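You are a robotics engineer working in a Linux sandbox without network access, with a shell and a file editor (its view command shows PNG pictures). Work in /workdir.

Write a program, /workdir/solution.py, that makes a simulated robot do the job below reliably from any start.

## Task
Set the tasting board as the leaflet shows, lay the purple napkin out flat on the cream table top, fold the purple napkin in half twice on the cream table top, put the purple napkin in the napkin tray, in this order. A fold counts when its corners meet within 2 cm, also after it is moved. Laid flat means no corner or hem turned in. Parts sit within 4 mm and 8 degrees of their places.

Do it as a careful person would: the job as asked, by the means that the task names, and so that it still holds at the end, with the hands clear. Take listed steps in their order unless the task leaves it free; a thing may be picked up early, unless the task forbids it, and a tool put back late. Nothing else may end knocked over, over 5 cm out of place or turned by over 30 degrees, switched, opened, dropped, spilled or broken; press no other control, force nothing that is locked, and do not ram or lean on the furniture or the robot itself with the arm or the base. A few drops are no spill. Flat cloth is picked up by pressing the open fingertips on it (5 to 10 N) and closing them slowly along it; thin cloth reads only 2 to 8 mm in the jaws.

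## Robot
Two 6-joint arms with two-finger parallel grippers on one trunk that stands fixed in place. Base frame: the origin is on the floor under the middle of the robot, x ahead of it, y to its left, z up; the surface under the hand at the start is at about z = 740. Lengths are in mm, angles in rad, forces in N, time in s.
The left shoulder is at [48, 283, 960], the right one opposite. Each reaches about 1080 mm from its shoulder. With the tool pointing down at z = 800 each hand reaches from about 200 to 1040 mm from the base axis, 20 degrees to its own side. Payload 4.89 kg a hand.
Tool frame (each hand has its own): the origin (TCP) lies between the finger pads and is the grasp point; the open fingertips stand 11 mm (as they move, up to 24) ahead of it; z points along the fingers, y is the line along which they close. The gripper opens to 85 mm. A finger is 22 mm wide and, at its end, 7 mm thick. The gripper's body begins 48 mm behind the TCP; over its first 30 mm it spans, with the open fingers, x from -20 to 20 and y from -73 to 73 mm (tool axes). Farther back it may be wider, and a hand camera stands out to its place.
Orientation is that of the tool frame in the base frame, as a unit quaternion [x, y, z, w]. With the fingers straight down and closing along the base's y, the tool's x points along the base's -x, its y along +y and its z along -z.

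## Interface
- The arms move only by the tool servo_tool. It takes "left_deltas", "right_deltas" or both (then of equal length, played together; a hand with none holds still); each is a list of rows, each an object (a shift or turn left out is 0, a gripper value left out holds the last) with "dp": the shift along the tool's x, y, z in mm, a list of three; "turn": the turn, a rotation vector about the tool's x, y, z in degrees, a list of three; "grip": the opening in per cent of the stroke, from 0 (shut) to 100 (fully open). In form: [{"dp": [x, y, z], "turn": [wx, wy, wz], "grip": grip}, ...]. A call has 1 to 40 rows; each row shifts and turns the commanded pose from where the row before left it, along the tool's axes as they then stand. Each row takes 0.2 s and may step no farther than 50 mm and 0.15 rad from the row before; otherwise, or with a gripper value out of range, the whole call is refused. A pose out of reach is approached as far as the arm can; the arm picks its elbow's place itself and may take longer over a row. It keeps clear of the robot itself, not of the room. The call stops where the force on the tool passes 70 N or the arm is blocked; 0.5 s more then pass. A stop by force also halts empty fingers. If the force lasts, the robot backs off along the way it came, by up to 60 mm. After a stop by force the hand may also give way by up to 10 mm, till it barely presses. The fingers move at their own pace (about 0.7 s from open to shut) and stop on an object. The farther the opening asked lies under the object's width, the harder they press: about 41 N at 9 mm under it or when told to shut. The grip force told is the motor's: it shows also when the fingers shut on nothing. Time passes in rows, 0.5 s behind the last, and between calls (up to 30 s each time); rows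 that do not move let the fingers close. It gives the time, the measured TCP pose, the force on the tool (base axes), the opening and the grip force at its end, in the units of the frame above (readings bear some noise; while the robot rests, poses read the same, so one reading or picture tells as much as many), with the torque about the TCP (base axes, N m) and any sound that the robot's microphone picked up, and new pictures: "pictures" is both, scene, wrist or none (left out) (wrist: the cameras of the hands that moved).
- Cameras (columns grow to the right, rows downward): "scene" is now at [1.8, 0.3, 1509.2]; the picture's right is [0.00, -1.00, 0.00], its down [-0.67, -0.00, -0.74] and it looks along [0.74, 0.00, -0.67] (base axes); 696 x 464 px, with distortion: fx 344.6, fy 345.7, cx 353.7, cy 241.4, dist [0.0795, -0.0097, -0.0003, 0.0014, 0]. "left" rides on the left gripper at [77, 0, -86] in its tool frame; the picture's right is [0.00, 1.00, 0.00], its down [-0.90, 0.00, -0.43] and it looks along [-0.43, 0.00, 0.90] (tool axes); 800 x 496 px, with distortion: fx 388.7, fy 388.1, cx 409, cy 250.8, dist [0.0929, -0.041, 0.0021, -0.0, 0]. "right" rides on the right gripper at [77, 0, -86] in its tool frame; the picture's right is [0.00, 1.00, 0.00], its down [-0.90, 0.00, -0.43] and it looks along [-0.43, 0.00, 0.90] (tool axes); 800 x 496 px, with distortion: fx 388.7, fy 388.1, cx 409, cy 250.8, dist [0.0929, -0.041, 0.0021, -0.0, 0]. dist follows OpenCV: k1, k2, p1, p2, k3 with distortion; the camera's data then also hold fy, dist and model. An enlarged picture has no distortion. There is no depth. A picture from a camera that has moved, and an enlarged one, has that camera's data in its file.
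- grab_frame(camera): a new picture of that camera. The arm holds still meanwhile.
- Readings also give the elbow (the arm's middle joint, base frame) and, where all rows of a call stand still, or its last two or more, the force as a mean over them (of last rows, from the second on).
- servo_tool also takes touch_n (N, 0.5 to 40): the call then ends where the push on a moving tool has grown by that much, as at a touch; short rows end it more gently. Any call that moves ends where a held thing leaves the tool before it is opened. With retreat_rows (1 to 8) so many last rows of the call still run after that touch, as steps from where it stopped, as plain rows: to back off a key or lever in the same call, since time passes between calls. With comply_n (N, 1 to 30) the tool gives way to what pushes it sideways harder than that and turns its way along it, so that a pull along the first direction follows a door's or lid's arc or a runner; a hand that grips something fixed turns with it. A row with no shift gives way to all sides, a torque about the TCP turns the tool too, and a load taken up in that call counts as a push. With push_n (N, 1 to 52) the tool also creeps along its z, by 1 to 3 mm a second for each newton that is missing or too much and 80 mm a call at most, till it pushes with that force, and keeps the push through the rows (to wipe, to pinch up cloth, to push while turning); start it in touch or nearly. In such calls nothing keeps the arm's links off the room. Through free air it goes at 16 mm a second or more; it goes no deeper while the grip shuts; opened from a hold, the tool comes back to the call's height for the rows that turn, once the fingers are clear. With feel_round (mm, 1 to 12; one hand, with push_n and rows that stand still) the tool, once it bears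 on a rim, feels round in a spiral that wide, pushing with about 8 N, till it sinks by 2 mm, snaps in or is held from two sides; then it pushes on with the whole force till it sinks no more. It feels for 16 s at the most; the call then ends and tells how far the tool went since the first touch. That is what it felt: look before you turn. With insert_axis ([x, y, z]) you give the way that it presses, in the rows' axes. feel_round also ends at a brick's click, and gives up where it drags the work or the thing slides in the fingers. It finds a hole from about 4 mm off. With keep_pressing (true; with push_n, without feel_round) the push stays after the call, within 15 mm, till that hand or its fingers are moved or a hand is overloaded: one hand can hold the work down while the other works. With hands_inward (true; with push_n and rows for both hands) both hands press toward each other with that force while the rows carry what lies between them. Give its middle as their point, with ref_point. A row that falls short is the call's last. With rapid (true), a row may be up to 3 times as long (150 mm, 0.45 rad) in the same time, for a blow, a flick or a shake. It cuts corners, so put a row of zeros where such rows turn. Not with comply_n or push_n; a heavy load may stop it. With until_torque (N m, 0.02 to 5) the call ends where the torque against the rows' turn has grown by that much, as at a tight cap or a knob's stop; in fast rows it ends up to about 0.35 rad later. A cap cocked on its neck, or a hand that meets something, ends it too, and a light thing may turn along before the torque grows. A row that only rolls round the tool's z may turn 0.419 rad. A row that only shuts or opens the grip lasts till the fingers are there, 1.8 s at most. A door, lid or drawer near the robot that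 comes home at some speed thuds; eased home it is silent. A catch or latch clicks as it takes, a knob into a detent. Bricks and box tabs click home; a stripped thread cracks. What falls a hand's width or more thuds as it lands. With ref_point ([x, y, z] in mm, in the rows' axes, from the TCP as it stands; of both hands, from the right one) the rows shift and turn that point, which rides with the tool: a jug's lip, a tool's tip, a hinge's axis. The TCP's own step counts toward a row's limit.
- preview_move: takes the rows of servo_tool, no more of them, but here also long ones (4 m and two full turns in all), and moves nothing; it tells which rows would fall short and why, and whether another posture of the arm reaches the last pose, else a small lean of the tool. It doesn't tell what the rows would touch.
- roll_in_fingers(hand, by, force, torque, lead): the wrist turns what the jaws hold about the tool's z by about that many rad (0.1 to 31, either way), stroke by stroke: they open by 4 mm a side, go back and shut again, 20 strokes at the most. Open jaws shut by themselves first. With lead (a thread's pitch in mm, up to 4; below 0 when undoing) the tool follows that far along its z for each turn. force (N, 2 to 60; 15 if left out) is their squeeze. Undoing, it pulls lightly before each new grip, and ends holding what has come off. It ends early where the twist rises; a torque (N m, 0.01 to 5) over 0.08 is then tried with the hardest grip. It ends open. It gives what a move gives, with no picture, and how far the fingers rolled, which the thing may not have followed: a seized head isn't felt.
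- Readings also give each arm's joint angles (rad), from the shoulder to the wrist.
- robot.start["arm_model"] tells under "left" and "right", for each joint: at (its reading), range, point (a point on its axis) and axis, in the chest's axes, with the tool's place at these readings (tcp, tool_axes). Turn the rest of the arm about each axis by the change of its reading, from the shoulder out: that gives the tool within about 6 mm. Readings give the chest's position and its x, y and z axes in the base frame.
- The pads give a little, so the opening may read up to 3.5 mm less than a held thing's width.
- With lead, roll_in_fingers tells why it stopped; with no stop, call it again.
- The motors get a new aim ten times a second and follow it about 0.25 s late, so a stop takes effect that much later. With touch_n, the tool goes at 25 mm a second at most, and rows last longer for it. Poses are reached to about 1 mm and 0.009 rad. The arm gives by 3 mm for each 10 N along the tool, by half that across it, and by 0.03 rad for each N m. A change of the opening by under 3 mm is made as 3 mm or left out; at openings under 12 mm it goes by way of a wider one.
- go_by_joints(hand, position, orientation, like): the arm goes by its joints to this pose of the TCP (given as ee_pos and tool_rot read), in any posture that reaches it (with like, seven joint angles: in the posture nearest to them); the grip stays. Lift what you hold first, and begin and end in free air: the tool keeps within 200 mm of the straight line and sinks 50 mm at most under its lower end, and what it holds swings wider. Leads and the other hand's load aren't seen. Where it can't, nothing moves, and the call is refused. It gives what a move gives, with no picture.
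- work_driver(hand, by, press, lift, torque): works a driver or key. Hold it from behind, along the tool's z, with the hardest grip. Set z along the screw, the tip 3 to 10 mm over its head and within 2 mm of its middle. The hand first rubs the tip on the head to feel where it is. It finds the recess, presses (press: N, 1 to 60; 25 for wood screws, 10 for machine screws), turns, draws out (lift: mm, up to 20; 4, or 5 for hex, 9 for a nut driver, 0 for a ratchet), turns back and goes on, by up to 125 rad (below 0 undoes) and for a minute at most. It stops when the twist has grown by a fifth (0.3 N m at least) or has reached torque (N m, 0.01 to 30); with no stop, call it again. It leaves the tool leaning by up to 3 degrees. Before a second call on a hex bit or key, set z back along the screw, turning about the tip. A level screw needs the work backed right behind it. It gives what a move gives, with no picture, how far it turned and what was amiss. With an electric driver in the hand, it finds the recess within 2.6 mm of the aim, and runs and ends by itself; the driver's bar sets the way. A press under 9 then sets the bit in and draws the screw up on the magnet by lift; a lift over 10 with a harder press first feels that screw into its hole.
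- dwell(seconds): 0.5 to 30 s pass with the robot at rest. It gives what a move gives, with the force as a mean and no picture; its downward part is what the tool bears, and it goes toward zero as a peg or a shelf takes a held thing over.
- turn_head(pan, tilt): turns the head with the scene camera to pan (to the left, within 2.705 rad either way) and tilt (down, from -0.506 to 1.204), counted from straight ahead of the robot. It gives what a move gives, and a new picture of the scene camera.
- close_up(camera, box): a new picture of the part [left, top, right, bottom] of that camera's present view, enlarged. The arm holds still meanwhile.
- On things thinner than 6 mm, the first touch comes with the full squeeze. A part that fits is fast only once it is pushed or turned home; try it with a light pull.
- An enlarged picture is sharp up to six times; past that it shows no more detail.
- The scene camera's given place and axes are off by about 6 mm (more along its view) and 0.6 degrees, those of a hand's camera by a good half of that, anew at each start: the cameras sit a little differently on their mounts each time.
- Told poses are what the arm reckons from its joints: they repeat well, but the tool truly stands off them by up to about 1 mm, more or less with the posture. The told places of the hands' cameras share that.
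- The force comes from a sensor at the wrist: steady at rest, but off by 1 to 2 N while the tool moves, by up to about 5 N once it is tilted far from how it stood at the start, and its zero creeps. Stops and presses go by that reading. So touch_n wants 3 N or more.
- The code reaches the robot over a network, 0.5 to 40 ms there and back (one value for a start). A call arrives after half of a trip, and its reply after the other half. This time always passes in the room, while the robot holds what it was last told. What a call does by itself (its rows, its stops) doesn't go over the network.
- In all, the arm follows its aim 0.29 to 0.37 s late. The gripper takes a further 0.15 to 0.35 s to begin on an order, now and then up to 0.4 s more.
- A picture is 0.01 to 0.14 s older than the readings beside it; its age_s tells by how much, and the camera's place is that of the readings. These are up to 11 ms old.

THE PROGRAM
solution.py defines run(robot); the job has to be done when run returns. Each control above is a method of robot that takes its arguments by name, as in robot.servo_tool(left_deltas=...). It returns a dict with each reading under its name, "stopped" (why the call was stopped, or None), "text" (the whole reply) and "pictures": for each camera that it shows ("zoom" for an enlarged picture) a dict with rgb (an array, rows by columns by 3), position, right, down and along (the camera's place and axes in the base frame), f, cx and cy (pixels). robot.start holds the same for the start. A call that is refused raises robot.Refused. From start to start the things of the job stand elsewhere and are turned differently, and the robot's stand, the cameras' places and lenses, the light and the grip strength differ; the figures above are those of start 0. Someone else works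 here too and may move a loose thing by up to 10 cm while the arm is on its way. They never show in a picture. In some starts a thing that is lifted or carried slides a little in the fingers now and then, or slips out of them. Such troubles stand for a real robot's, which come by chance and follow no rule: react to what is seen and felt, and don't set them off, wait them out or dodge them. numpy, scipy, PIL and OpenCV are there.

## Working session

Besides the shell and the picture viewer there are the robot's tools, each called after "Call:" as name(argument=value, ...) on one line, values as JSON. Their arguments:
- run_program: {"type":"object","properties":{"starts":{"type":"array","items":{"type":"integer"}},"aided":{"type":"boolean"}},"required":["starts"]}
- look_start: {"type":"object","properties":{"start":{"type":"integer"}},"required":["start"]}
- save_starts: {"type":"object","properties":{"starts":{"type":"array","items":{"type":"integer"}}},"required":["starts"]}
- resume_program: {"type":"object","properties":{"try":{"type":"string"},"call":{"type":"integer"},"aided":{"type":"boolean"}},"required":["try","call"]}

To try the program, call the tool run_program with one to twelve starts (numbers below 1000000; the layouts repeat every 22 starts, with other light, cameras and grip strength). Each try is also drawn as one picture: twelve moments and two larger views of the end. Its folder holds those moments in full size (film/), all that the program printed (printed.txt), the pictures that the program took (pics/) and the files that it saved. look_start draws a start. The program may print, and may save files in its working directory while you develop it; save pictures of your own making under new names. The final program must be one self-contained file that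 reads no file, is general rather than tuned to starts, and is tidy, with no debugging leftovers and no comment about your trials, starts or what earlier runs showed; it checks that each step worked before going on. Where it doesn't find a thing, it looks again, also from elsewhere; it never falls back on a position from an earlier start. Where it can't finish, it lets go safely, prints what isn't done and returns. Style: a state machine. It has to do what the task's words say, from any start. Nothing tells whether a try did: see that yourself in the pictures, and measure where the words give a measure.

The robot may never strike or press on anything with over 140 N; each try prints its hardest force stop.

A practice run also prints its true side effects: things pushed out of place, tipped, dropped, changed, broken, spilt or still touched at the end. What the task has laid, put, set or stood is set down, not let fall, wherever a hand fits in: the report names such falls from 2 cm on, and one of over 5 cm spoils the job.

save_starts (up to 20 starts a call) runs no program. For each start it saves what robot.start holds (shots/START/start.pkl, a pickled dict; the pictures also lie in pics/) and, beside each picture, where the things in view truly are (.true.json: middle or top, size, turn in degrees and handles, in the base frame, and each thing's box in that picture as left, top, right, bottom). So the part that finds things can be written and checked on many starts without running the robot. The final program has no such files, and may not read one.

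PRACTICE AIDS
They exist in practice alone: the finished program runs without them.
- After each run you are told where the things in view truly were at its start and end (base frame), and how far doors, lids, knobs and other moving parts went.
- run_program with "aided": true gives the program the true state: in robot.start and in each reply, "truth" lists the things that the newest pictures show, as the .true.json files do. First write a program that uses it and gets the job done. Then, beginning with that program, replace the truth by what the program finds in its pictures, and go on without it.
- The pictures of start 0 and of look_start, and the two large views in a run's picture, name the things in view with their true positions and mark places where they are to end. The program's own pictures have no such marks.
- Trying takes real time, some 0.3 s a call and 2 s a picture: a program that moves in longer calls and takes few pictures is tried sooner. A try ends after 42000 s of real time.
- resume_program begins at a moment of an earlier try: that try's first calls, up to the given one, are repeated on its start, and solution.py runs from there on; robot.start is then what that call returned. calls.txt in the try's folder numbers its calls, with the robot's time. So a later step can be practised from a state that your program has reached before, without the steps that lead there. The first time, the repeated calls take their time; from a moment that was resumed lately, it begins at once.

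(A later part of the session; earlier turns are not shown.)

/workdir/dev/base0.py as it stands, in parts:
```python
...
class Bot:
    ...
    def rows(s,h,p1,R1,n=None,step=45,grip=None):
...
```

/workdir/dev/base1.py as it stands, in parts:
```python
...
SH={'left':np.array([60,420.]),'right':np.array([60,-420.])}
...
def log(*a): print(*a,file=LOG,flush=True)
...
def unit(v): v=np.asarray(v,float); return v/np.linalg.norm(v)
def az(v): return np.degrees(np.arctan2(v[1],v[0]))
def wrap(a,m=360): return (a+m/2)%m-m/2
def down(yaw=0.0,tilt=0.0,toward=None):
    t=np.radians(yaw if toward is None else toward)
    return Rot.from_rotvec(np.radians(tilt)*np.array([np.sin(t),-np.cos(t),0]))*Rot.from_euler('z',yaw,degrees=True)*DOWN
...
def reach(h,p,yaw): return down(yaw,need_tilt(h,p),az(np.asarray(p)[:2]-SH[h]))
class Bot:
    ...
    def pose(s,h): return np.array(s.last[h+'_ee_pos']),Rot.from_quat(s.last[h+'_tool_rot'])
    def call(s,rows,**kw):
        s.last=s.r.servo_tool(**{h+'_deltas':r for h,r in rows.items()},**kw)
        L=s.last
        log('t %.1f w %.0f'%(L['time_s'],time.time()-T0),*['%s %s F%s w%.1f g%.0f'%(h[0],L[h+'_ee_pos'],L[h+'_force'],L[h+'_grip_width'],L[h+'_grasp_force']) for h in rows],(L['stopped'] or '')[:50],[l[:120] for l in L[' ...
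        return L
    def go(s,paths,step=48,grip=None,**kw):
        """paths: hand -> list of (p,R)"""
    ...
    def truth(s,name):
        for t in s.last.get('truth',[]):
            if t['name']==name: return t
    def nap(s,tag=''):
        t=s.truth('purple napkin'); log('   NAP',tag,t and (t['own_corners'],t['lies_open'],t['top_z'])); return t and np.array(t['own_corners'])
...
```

View /workdir/pics/a.png

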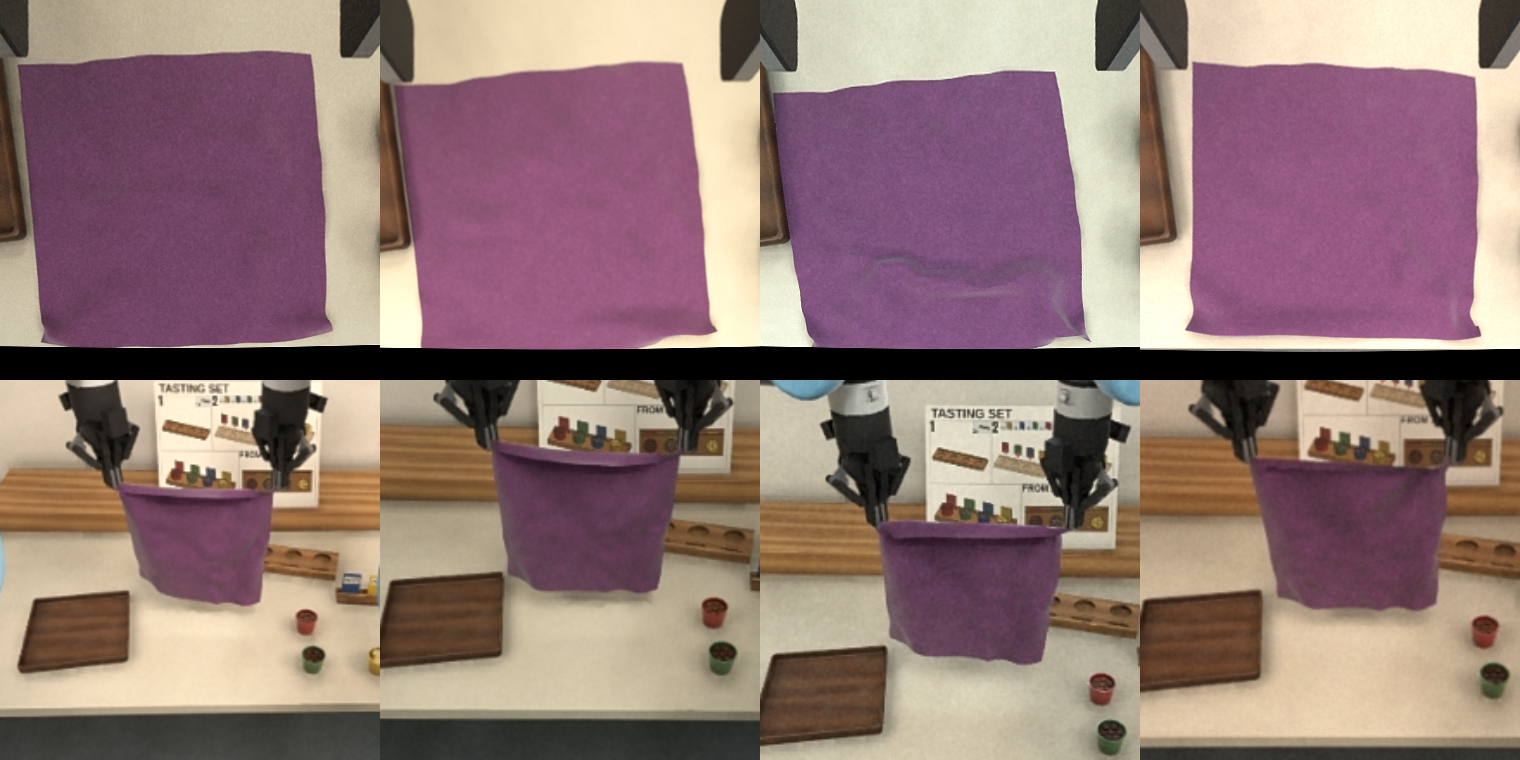

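```bash
cd /workdir; grep -n "" runs/008_start127/calls.txt | sed -n '14,22p'; grep -n "^t \|NAP flat" runs/008_start127/log.txt | cut -c1-60 | sed -n '14,24p'; for s in 193 215; do grep "^t \|NAP flat" runs/008_start$s/log.txt | grep -n "NAP flat" | cut -c1-30; done
cat > dev/cl3.py <<'E'
SG={'left':1,'right':-1}
def cyaw(h,xy,d,pref):
    return pref+wrap(az(d)+90-pref,180)
def tipat(xy,z,R): return (np.array([xy[0],xy[1],z])-24*R.apply([0,0,1]),R)
def edge_pinch(b,spots,Vs,push,fine):
    paths={}; rows={}
    for h,(e,n,pref) in spots.items():
        V=Vs[h]; a,o=V['a'],V['o']; op=a+o
        yaw=cyaw(h,e,n,pref); R=down(yaw,V['tl'],az(n)); c=e+n*(a-o)/2
        paths[h]=[tipat(c,775,R),tipat(c,746,R)]
        seq=list(np.linspace(op,13,fine+1))+[0] if fine else [op,0]; k={'inner':.5,'sym':0,'outer':-.5}[V['mode']]
        rows[h]=[{'grip':op/.85}]*2+[{'dp':(R.inv().apply([*(n*(k*(w0-w1)+.01)),0])*[1,1,0]).tolist(),'grip':w1/.85} for w0,w1 in zip(seq,seq[1:])]+[{'dp':[0.02*(-1)**i,0,0]} for i in range(4)]
    b.call({h:[{'grip':(Vs[h]['a']+Vs[h]['o'])/.85}] for h in spots})
    b.go(paths)
    b.call(rows,push_n=push)
    tq={h:b.pose(h)[1].inv().apply(b.last[h+'_torque']).round(2) for h in spots}; z={h:b.pose(h)[0][2] for h in spots}
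    for h in spots:
        p,R=b.pose(h); b.cmd[h]=(p+b.cmd[h][1].apply([0,0,.3*push]),b.cmd[h][1])
    b.go({h:[(b.cmd[h][0]+[0,0,8],None),(b.cmd[h][0]+[0,0,36],None)] for h in spots},step=10,pictures='wrist')
    return tq,z
def run(robot):
    b=Bot(robot)
    rng=np.random.default_rng(int(robot.start['left_ee_pos'][0]*10+robot.start['time_s']*100))
    ch=lambda *x:x[rng.integers(len(x))]
    C=b.nap()[:,:2]
    b.go({h:[([800,C[i,1],900],down(-90*SG[h]))] for h,i in(('left',0),('right',1))},pictures='wrist')
    for k in range(14):
        C=b.nap()[:,:2]; u=unit(C[0]-C[1]); n=np.array([-u[1],u[0]])
        Vs={h:dict(a=ch(14,20,28,38),o=ch(3,9),mode=ch('inner','sym','outer'),tl=ch(-1.5,0,0,1.5)) for h in SH}; push=ch(6,12,20); fine=ch(0,3)
        tq,z=edge_pinch(b,{'left':(C[0]-u*16,n,-90),'right':(C[1]+u*16,n,90)},Vs,push,fine)
        D=b.nap(); w={h:b.last[h+'_grip_width'] for h in SH}; tip={h:b.pose(h)[0]-[0,0,24] for h in SH}
        b.go({h:[tipat(C[i]-SG[h]*u*16+n*(Vs[h]['a']-(4 if C[i,0]<860 else 0)),748,b.cmd[h][1])] for h,i in(('left',0),('right',1))})
        b.call({h:[{'grip':40/.85}] for h in SH}); b.go({h:[(b.cmd[h][0]+[0,0,40],None)] for h in SH},pictures='wrist')
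        E=b.nap()
        for h,i in(('left',0),('right',1)):
            log('RES',k,h[0],*Vs[h].values(),'push',push,'fine',fine,'w',w[h],'z',z[h],'tq',tq[h][0],'rel',(D[i]-tip[h]).round(),'after',(E[i]-[*C[i],741]).round())
E
cat dev/base1.py dev/cl3.py > solution.py
```

```text
14:14 43.5 s servo_tool
15:15 45.0 s servo_tool
16:16 47.6 s servo_tool
17:17 49.6 s servo_tool
18:18 51.5 s servo_tool
19:19 54.4 s servo_tool
20:20 56.7 s servo_tool
21:21 58.0 s servo_tool
22:22 62.1 s servo_tool
21:t 43.5 w 389 l [728.3, 148.2, 765.2] F[0.9, 0.6, 5.5] w2.
22:t 45.0 w 405 l [727.5, 149.2, 791.7] F[0.2, -0.3, -0.8] w
24:t 47.6 w 431 l [798.8, 195.8, 1088.9] F[0.0, 0.1, -0.8] w
25:t 49.6 w 455 l [799.0, 215.6, 1089.9] F[0.2, 0.0, -0.1] w
27:t 51.5 w 474 l [931.7, 209.9, 1083.1] F[-1.0, 0.3, -0.8] 
28:t 54.4 w 504 l [606.2, 207.4, 769.4] F[0.5, 0.4, 0.8] w2.
30:t 56.7 w 520 l [606.3, 207.3, 769.3] F[0.5, 0.6, 0.9] w39
31:t 58.0 w 523 l [606.1, 207.3, 840.1] F[0.2, 0.4, 0.0] w39
32:t 62.1 w 533 l [689.1, 69.9, 1001.4] F[-0.5, -0.1, -0.3] 
33:   NAP flat ([[853.0, 238.0, 741.0], [864.0, -53.0, 741.0
23:   NAP flat ([[830.0, 247.0
23:   NAP flat ([[863.0, 214.0
```

Call:
resume_program(try="008_start127", call=22, aided=true)

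```text
start 127: the program ran to its end; ended at 209 s after 99 calls; force stops 0; side effects: none; picture: runs/009_start127/film.png
truly, at the start (base frame, mm): tasting board middle [1011.0, -95.0, 751.0], turned 77.0 degrees; tasting cup middle [771.0, -144.0, 759.0], turned 41.0 degrees; name sign middle [864.0, -375.0, 778.0], turned -96.0 degrees; tasting cup middle [661.0, -147.0, 759.0], turned -89.0 degrees; name sign middle [857.0, -435.0, 778.0], turned -96.0 degrees; tasting cup middle [694.0, -418.0, 759.0], turned -67.0 degrees; name sign middle [876.0, -256.0, 778.0], turned -96.0 degrees; tasting cup middle [656.0, -278.0, 759.0], turned 145.0 degrees; name sign middle [870.0, -315.0, 778.0], turned -96.0 degrees; purple napkin middle [732.0, 55.0, 756.0], its own corners [[836.0, 75.0, 741.0], [828.0, -16.0, 741.0], [683.0, -28.0, 742.0], [718.0, 160.0, 741.0]], 35% lying open; cream table top top [860.0, 0.0, 740.0], turned -90.0 degrees; napkin tray top [768.0, 344.0, 745.0], turned -82.0 degrees; napkin tray middle [768.0, 344.0, 750.0], turned -82.0 degrees
truly, at the end (base frame, mm): tasting board middle [1011.0, -95.0, 751.0], turned 77.0 degrees; tasting cup middle [771.0, -144.0, 759.0], turned 41.0 degrees; tasting cup middle [661.0, -147.0, 759.0], turned -89.0 degrees; purple napkin middle [772.0, 92.0, 744.0], its own corners [[804.0, 231.0, 764.0], [834.0, -36.0, 743.0], [653.0, -65.0, 741.0], [670.0, 229.0, 741.0]], 65% lying open; cream table top top [860.0, 0.0, 740.0], turned -90.0 degrees; napkin tray top [768.0, 346.0, 745.0], turned -82.0 degrees; napkin tray middle [768.0, 346.0, 750.0], turned -82.0 degrees
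```

Call:
resume_program(try="008_start215", call=22, aided=true)

```text
start 215: the program ran to its end; ended at 218 s after 99 calls; force stops 0; side effects: none; picture: runs/010_start215/film.png
truly, at the start (base frame, mm): tasting board middle [1011.0, -95.0, 751.0], turned 77.0 degrees; tasting cup middle [771.0, -143.0, 759.0], turned 41.0 degrees; name sign middle [864.0, -375.0, 778.0], turned -96.0 degrees; tasting cup middle [661.0, -147.0, 759.0], turned -89.0 degrees; name sign middle [858.0, -434.0, 778.0], turned -96.0 degrees; tasting cup middle [695.0, -418.0, 759.0], turned -67.0 degrees; name sign middle [876.0, -255.0, 778.0], turned -96.0 degrees; tasting cup middle [656.0, -278.0, 759.0], turned 145.0 degrees; name sign middle [870.0, -315.0, 778.0], turned -96.0 degrees; purple napkin middle [732.0, 56.0, 756.0], its own corners [[836.0, 76.0, 741.0], [828.0, -16.0, 741.0], [683.0, -28.0, 742.0], [718.0, 160.0, 741.0]], 35% lying open; cream table top top [860.0, 0.0, 740.0], turned -90.0 degrees; napkin tray top [768.0, 345.0, 745.0], turned -82.0 degrees; napkin tray middle [768.0, 345.0, 750.0], turned -82.0 degrees; sign holder middle [867.0, -345.0, 748.0], turned -96.0 degrees
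truly, at the end (base frame, mm): tasting board middle [1011.0, -95.0, 751.0], turned 77.0 degrees; tasting cup middle [771.0, -143.0, 759.0], turned 41.0 degrees; name sign middle [864.0, -375.0, 778.0], turned -96.0 degrees; tasting cup middle [661.0, -147.0, 759.0], turned -89.0 degrees; name sign middle [876.0, -255.0, 778.0], turned -96.0 degrees; tasting cup middle [656.0, -278.0, 759.0], turned 145.0 degrees; name sign middle [870.0, -315.0, 778.0], turned -96.0 degrees; purple napkin middle [662.0, 62.0, 746.0], its own corners [[675.0, 218.0, 744.0], [670.0, -68.0, 756.0], [598.0, -101.0, 741.0], [567.0, 188.0, 739.0]], 47% lying open; cream table top top [860.0, 0.0, 740.0], turned -90.0 degrees; napkin tray top [768.0, 345.0, 745.0], turned -82.0 degrees; napkin tray middle [768.0, 345.0, 750.0], turned -82.0 degrees; sign holder middle [867.0, -345.0, 748.0], turned -96.0 degrees
```

```bash
cd /workdir; grep -h begin runs/009_start127/log.txt runs/010_start215/log.txt; grep -h RES runs/009_start127/log.txt runs/010_start215/log.txt | sed 's/\.\([] ]\)/\1/g; s/  */ /g; s/RES //'
```

```text
begin 02:46:58
begin 03:16:08
0 l 38 3 inner 0 push 20 fine 0 w 2.1 z 765.1 tq 0.15 rel [-1 16 -0] after [-7 1 0]
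0 r 14 3 outer 0 push 20 fine 0 w 0.0 z 765.6 tq -0.12 rel [ 18 -8 -25] after [20 4 0]
1 l 38 9 inner 1.5 push 12 fine 0 w 2.1 z 764.9 tq 0.09 rel [-2 17 0] after [-6 1 0]
1 r 14 9 inner 0 push 12 fine 0 w 0.0 z 765.8 tq -0.12 rel [ 13 -7 -29] after [-3 3 0]
2 l 14 3 outer 0 push 20 fine 0 w 0.0 z 765.0 tq 0.05 rel [ 14 15 -24] after [20 0 0]
2 r 14 3 inner 0 push 20 fine 0 w 0.0 z 765.8 tq 0.01 rel [ 18 -12 -24] after [2 2 0]
3 l 14 9 sym 0 push 6 fine 3 w 0.0 z 765.0 tq 0.02 rel [ 15 9 -32] after [12 -6 0]
3 r 38 9 inner 0 push 6 fine 3 w 2.1 z 766.0 tq -0.03 rel [ 6 -17 -4] after [-15 -4 1]
4 l 28 3 inner 0 push 12 fine 3 w 2.1 z 764.8 tq 0.05 rel [ 0 15 -1] after [1 3 0]
4 r 20 9 outer 1.5 push 12 fine 3 w 2.1 z 765.5 tq -0.05 rel [ -1 -18 -0] after [21 1 0]
5 l 38 3 inner 0 push 20 fine 0 w 2.3 z 765.3 tq 0.06 rel [ 0 13 6] after [-17 -1 7]
5 r 14 3 outer -1.5 push 20 fine 0 w 2.1 z 765.9 tq -0.1 rel [ 1 -17 -1] after [19 2 3]
6 l 28 3 outer 0 push 12 fine 3 w 2.3 z 765.1 tq 0.02 rel [-2 16 7] after [ 1 -2 15]
6 r 28 9 sym 0 push 12 fine 3 w 2.1 z 766.1 tq -0.13 rel [ 2 -11 2] after [-52 -2 14]
7 l 20 3 sym 1.5 push 12 fine 0 w 2.3 z 765.1 tq -0.05 rel [ 1 14 10] after [7 1 8]
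7 r 20 3 sym -1.5 push 12 fine 0 w 1.7 z 769.4 tq 0.1 rel [ 0 -16 8] after [-19 -1 15]
8 l 20 3 inner 0 push 20 fine 0 w 2.1 z 764.6 tq 0.03 rel [ 2 15 3] after [-3 1 12]
8 r 38 3 inner 0 push 20 fine 0 w 2.1 z 766.6 tq -0.13 rel [ 6 -19 -6] after [-15 2 12]
9 l 14 9 outer -1.5 push 12 fine 3 w 2.3 z 765.2 tq 0.15 rel [ 4 15 -1] after [-1 -1 18]
9 r 28 9 inner -1.5 push 12 fine 3 w 2.7 z 766.2 tq 0.01 rel [ -1 -13 13] after [-17 3 12]
10 l 38 9 outer 0 push 12 fine 0 w 2.7 z 765.3 tq 0.11 rel [ 1 10 34] after [-6 -1 28]
10 r 14 3 inner 0 push 12 fine 0 w 2.1 z 766.4 tq -0.0 rel [ -3 -17 1] after [ 4 -1 6]
11 l 28 3 outer -1.5 push 6 fine 3 w 2.1 z 766.3 tq 0.01 rel [ 0 4 30] after [ 6 -1 20]
11 r 20 3 sym 0 push 6 fine 3 w 2.1 z 766.5 tq -0.12 rel [ 10 -16 -10] after [12 0 8]
12 l 38 9 outer 0 push 20 fine 0 w 2.1 z 765.7 tq -0.01 rel [ 1 6 32] after [-24 8 32]
12 r 14 3 sym 0 push 20 fine 0 w 0.0 z 766.1 tq 0.13 rel [ 7 -11 -16] after [10 7 6]
13 l 20 9 sym 1.5 push 6 fine 3 w 2.3 z 765.7 tq 0.12 rel [ 0 10 33] after [-32 -10 23]
13 r 20 9 inner -1.5 push 6 fine 3 w 0.0 z 765.9 tq -0.0 rel [ 10 -11 -29] after [3 1 2]
0 l 38 3 sym -1.5 push 20 fine 3 w 0.0 z 764.3 tq 0.14 rel [ 42 14 -24] after [25 -2 0]
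0 r 38 3 outer 0 push 20 fine 3 w 2.1 z 765.7 tq -0.1 rel [ 7 -16 -14] after [28 -1 0]
1 l 20 9 outer -1.5 push 6 fine 3 w 0.0 z 763.0 tq 0.03 rel [ -8 15 -30] after [0 0 0]
1 r 20 3 inner 1.5 push 6 fine 3 w 0.0 z 765.4 tq -0.03 rel [ 21 -18 -34] after [ 4 -3 0]
2 l 38 9 outer 0 push 20 fine 0 w 2.1 z 764.4 tq 0.1 rel [ 1 15 1] after [-64 5 10]
2 r 38 3 outer 1.5 push 20 fine 0 w 2.1 z 765.7 tq 0.02 rel [ 7 -9 -12] after [-70 8 2]
3 l 14 3 outer 1.5 push 6 fine 3 w 0.0 z 764.8 tq 0.06 rel [ -2 8 -30] after [ 2 -12 4]
3 r 28 3 outer -1.5 push 6 fine 3 w 2.1 z 766.2 tq 0.12 rel [ 3 -20 1] after [-20 -9 8]
4 l 14 9 outer 0 push 20 fine 0 w 0.0 z 764.6 tq -0.05 rel [ -2 16 -18] after [ 5 -1 5]
4 r 14 3 sym 0 push 20 fine 0 w 2.1 z 766.6 tq 0.09 rel [ -1 -16 1] after [-8 0 4]
5 l 28 3 sym 1.5 push 6 fine 3 w 0.0 z 764.2 tq 0.05 rel [ 17 10 -27] after [ 4 -6 4]
5 r 28 3 outer 0 push 6 fine 3 w 2.3 z 766.5 tq 0.04 rel [ -2 -16 -0] after [-6 -1 12]
6 l 14 3 inner 0 push 12 fine 3 w 0.0 z 764.8 tq 0.07 rel [ -0 15 -25] after [-14 1 5]
6 r 28 9 sym 0 push 12 fine 3 w 2.1 z 766.9 tq 0.07 rel [ -1 -11 -2] after [-4 3 12]
7 l 38 9 sym 0 push 12 fine 3 w 2.1 z 764.8 tq -0.02 rel [ 4 17 -0] after [-32 8 7]
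7 r 14 9 inner 1.5 push 12 fine 3 w 0.0 z 766.7 tq 0.04 rel [ -2 -15 -20] after [-2 0 9]
8 l 14 9 outer 0 push 12 fine 3 w 2.1 z 765.0 tq -0.04 rel [ 3 16 -3] after [-2 1 7]
8 r 28 3 sym 1.5 push 12 fine 3 w 2.1 z 766.9 tq 0.08 rel [ 0 -16 0] after [-21 -1 4]
9 l 28 3 outer 1.5 push 12 fine 0 w 2.3 z 765.2 tq 0.08 rel [ 4 17 -0] after [-16 3 15]
9 r 14 3 inner 1.5 push 12 fine 0 w 2.1 z 766.7 tq 0.08 rel [ -1 -14 -1] after [-8 3 4]
10 l 38 3 sym 0 push 20 fine 0 w 2.3 z 765.2 tq -0.08 rel [ 4 16 0] after [-26 6 10]
10 r 38 3 sym 0 push 20 fine 0 w 2.3 z 766.6 tq 0.12 rel [ -1 -16 0] after [-25 4 10]
11 l 20 9 sym -1.5 push 6 fine 0 w 2.3 z 765.6 tq 0.05 rel [ 2 12 12] after [-19 0 6]
11 r 20 9 outer -1.5 push 6 fine 0 w 3.2 z 767.8 tq -0.01 rel [ -1 -16 10] after [-17 3 16]
12 l 38 3 sym 0 push 12 fine 0 w 2.8 z 765.0 tq 0.0 rel [11 17 -4] after [-22 4 5]
12 r 20 3 inner 1.5 push 12 fine 0 w 8.5 z 767.6 tq 0.13 rel [ 0 -16 9] after [-13 0 12]
13 l 38 9 outer 0 push 20 fine 0 w 2.8 z 764.9 tq -0.22 rel [ 2 10 -3] after [-29 -3 3]
13 r 20 9 inner 0 push 20 fine 0 w 2.8 z 766.3 tq -0.04 rel [ -0 -13 15] after [-15 0 15]
```

```bash
cd /workdir; python3 - <<'E'
import cv2,numpy as np,glob
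ims=[]
fs=sorted(glob.glob('runs/009_start127/pics/0*_right.png')); print([f[-13:-10] for f in fs])
fl=sorted(glob.glob('runs/009_start127/pics/0*_left.png'))
fs=[f for f in fs if int(f[-13:-10])>22]; fl=[f for f in fl if int(f[-12:-9])>22]
for f in (fs[7],fs[8],fs[13],fs[14],fl[1],fl[2],fl[11],fl[12]):
    im=cv2.imread(f); h,w=im.shape[:2]; ims.append(cv2.resize(im[h//2-100:h//2+200,w//2-200:w//2+200],(400,300)))
cv2.imwrite('pics/a.png',np.vstack([np.hstack(ims[:4]),np.hstack(ims[4:])]))
E
```

```text
['030', '032', '037', '041', '046', '049', '054', '058', '063', '067', '072', '076', '080', '084', '089', '092', '097']
```

View /workdir/pics/a.png

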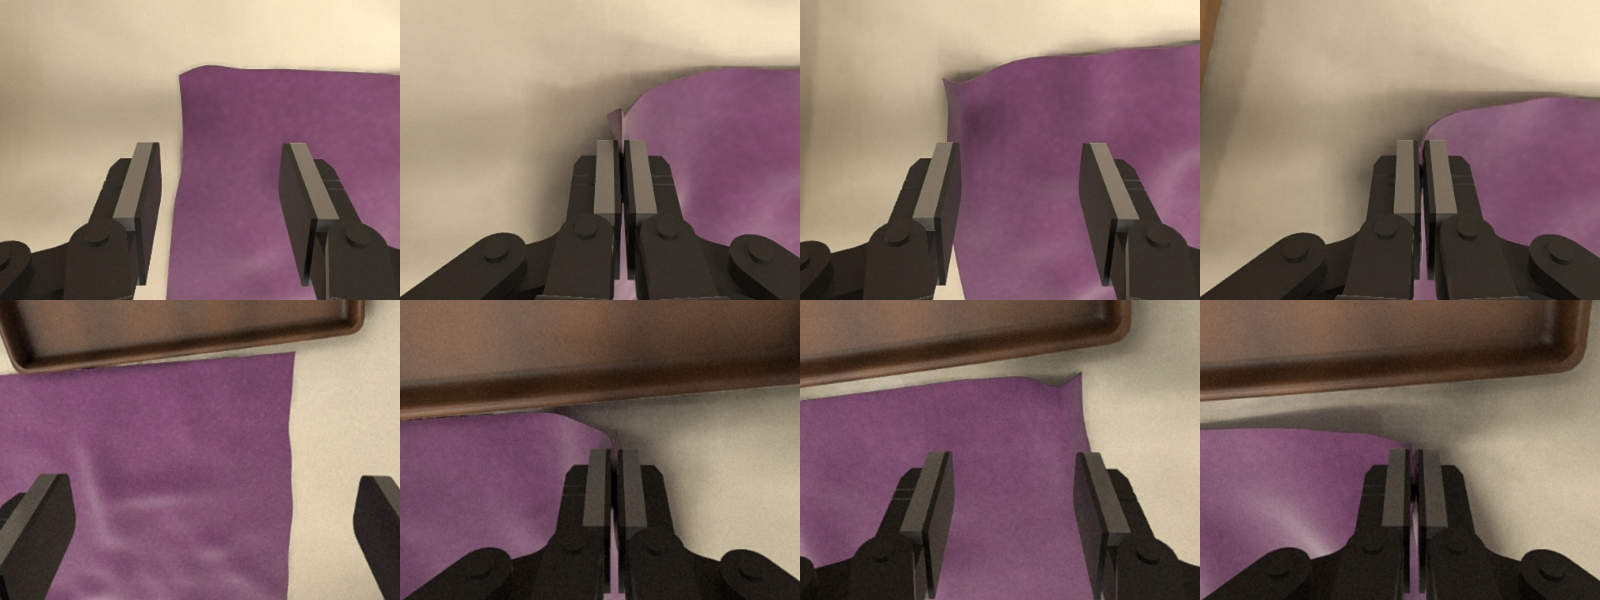

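```bash
cd /workdir; cat > dev/cl4.py <<'E'
PARK={'left':([560,380,1000],down(0)),'right':([560,-380,1000],down(0))}
SG={'left':1,'right':-1}
def look(b,xy,tag):
    b.go({'left':[([xy[0]-70,xy[1],1000],down(0))],'right':[PARK['right']]},grip=85,pictures='wrist')
    return b.nap(tag)
def cyaw(h,xy,d,pref):
    return pref+wrap(az(d)+90-pref,180)
def tipat(xy,z,R): return (np.array([xy[0],xy[1],z])-24*R.apply([0,0,1]),R)
def P(h,xy,z,yaw): return tipat(xy,z,reach(h,[xy[0],xy[1],z+24],yaw))
def rot2(v,a): a=np.radians(a); return np.array([v[0]*np.cos(a)-v[1]*np.sin(a),v[0]*np.sin(a)+v[1]*np.cos(a)])
def pinch(b,spots,a,o,mode,push=12,tl=.7):
    """spots: hand -> (edge point, inward normal, preferred yaw)"""
    op=a+o; paths={}; rows={}; out={}
    for h,(e,n,pref) in spots.items():
        yaw=cyaw(h,e,n,pref); R=down(yaw,tl,az(n)); c=e+n*(a-o)/2; out[h]=yaw
        paths[h]=[tipat(c,815,R),tipat(c,750,R)]
        seq=[op,op*.7,max(op*.4,13),0]; k={'inner':.5,'sym':0}[mode]
        rows[h]=[{'grip':op/.85}]*2+[{'dp':(R.inv().apply([*(n*(k*(w0-w1)+.01)),0])*[1,1,0]).tolist(),'grip':w1/.85} for w0,w1 in zip(seq,seq[1:])]+[{'dp':[0.02*(-1)**i,0,0]} for i in range(4)]
    b.go(paths,grip=op)
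    b.call(rows,push_n=push)
    for h in spots:
        p,R=b.pose(h); b.cmd[h]=(p+b.cmd[h][1].apply([0,0,.3*push]),b.cmd[h][1])
    b.go({h:[(b.cmd[h][0]+[0,0,8],None),(b.cmd[h][0]+[0,0,24],None)] for h in spots},step=10,pictures='wrist'); b.nap('pinched')
    return out,{h:b.last[h+'_grip_width']>1.2 for h in spots}
def put_back(b,hs):
    b.go({h:[(b.cmd[h][0]-[0,0,17],None)] for h in hs}); b.call({h:[{'grip':45/.85}] for h in hs}); b.go({h:[(b.cmd[h][0]+[0,0,70],None)] for h in hs})
def lay(b,my,V):
    yaw2={}
    for h,i in(('right',2),('left',3)):
        for k in range(4):
            C=b.nap(); d=unit(np.array(b.truth('purple napkin')['centre'][:2])-C[i,:2]); d=rot2(d,(0,-15,15,0)[k]*SG[h])
            n=rot2(d,90); c=C[i,:2]+d*20
            yaw,ok=pinch(b,{h:(c,n,-110*SG[h])},21,21,'sym',tl=0); log('FIRST',h,k,ok)
            if ok[h]: yaw2[h]=yaw[h]+wrap(az([1,-SG[h]])-az(d)); break
            put_back(b,[h])
        else: return False
    xy={h:b.cmd[h][0][:2] for h in SH}; w=np.linalg.norm(xy['left']-xy['right'])/2
    b.go({h:[(b.cmd[h][0]+[0,0,70],None),P(h,[780,my+SG[h]*w],1065,yaw2[h]),P(h,[860,my+SG[h]*125],1065,yaw2[h])] for h in SH},step=45)
    b.go({h:[P(h,[860,my+SG[h]*142],1065,yaw2[h])] for h in SH},step=3,touch_n=3); b.nap('stretched')
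    w=(b.pose('left')[0][1]-b.pose('right')[0][1])/2-3
    b.go({h:[P(h,[x,my+SG[h]*w],z,yaw2[h]) for x,z in [(910,1060),(905,1025),(600,775),(V['over'],755),(V['over']+8,738)]] for h in SH},step=25); b.nap('laid')
    b.call({h:[{'grip':45/.85}] for h in SH}); b.go({h:[(b.cmd[h][0]+[-20,0,10],None),(b.cmd[h][0]+[-20,0,80],None)] for h in SH},pictures='scene'); b.nap('released')
    return True
def slide(b,pts,to,yaw,op,push):
    b.go({h:[P(h,pts[h],800,yaw[h]),P(h,pts[h],749,yaw[h])] for h in pts},grip=op)
    n=int(max(np.linalg.norm(to[h]-pts[h]) for h in pts)/12)+1
    b.call({h:[{}]*2+[{'dp':b.cmd[h][1].inv().apply([*(to[h]-pts[h])/n,0]).tolist()}]*n for h in pts},push_n=push)
    for h in pts: b.cmd[h]=(b.pose(h)[0]-[0,0,.3*push],b.cmd[h][1])
    b.go({h:[(b.cmd[h][0]+[0,0,60],None)] for h in pts}); b.nap('slid')
def fold(b,spots,dst,V,tag,zl):
    a=V['a']; yaw,ok=pinch(b,spots,a,5,V['mode'],push=V['push']); print(tag,'w',[b.last[h+'_grip_width'] for h in spots],end=' ')
    if not all(ok.values()): put_back(b,list(spots)); return False
    lean,zend={'lean':(35,9),'up':(0,2),'wipe':(0,2),'back':(-25,6)}[V['rel']]; paths={}
    for h,(e,n,_) in spots.items():
        s=e+n*a; t=dst[h]-n*(a-6); L=np.linalg.norm(t-s); H=L/2*V['H']
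        paths[h]=[tipat(s+(t-s)*f,742+z,down(yaw[h],lean*g,az(-n))) for f,z,g in((.1,L*.12+10,0),(.3,H*.7,0),(.5,H,.2),(.7,H*.7,.6),(.9,L*.1+10,1),(1,zend+zl,1))]
    b.go(paths,step=20,pictures='wrist'); b.nap(tag+' held')
    b.call({h:[{'grip':22/.85}] for h in spots},pictures='wrist'); b.nap(tag+' open')
    out={'lean':a+12,'up':4,'wipe':a+20,'back':0}[V['rel']]
    b.go({h:[(b.cmd[h][0]+[*(spots[h][1]*out),.5],None),(b.cmd[h][0]+[*(spots[h][1]*(out+5)),70],None)] for h in spots},step=12,pictures='wrist')
    return True
def errs(C,pairs): return [round(float(np.linalg.norm(C[i,:2]-C[j,:2]))) for i,j in pairs]
def run(robot):
    b=Bot(robot)
    rng=np.random.default_rng(int(robot.start['pictures']['scene']['rgb'].sum()))
    ch=lambda *x:x[rng.integers(len(x))]
    V=dict(over=ch(530,545),a=ch(24,32),mode=ch('inner','inner','sym'),push=12,H=ch(.9,1),rel=ch('lean','up','wipe','back'),ins=ch(16,50),two=ch(0,1)); log('VAR',V); print(V)
    my=50
    if not lay(b,my,V): return
    C=b.nap()[:,:2]; u=unit(C[0]-C[1]); n=np.array([-u[1],u[0]])
    pts={'left':C[0]-u*45+n*20,'right':C[1]+u*45+n*20}; to={h:np.array([868,my+SG[h]*100.]) for h in SH}
    slide(b,pts,to,{'left':-180+az(u)-90+20,'right':180+az(u)-90-20} if 0 else {'left':-90,'right':90},0,4)
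    C=look(b,[740,my],'flat'); op=b.truth('purple napkin')['lies_open']; e=errs(C,((0,1),(1,2),(2,3),(3,0))); print('flat',op,e)
    if min(e)<265: return
    for k in range(2):
        C=b.nap()[:,:2]; u=unit(C[0]-C[1]); n=np.array([-u[1],u[0]]); s=V['ins']
        if fold(b,{'left':(C[0]-u*s,n,-90),'right':(C[1]+u*s,n,90)},{'left':C[3]-u*s,'right':C[2]+u*s},V,'fold1',2): break
    C=look(b,[680,my],'fold1'); e=errs(C,((0,3),(1,2))); print(e,(C[0]-C[3]),(C[1]-C[2]))
    if max(e)>45: return
    V['push']=ch(12,20); V['a']=ch(28,38); print(V['push'],V['a'],end=' ')
    for k in range(2):
        C=b.nap()[:,:2]; n=unit(C[1]+C[2]-C[0]-C[3]); u=np.array([-n[1],n[0]]); l=C[3]+n*min((C[0]-C[3])@n,0); r=C[2]
        if V['two']: ok=fold(b,{'left':(l+u*18,n,0),'right':(l+u*125,n,180)},{'left':r+u*18,'right':r+u*125},V,'fold2',6) if 0 else fold(b,{'left':(l+u*45,n,0)},{'left':r+u*45},V,'fold2',6)
        else: ok=fold(b,{'left':(l+u*72,n,0)},{'left':r+u*72},V,'fold2',6)
        if ok: break
    C=look(b,[680,my-60],'fold2'); print(C[0]-C[1],C[3]-C[2])
    C=C[:,:2]; c=C.mean(0); n=unit([0,1]); e=c+[50,0]; e[1]=C[:,1].min()
    pinch(b,{'left':(e,n,0)},40,5,'inner',push=20); print('w4',b.last['left_grip_width'],end=' ')
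    b.go({'left':[(b.cmd['left'][0]+[0,60,170],None)]},step=25,pictures='both'); print((b.nap('lifted')-b.pose('left')[0]+[0,0,24]).round().astype(int).tolist())
    log('end',time.strftime('%H:%M:%S'))
E
cat dev/base1.py dev/cl4.py > solution.py
```

```text
(no output)
```

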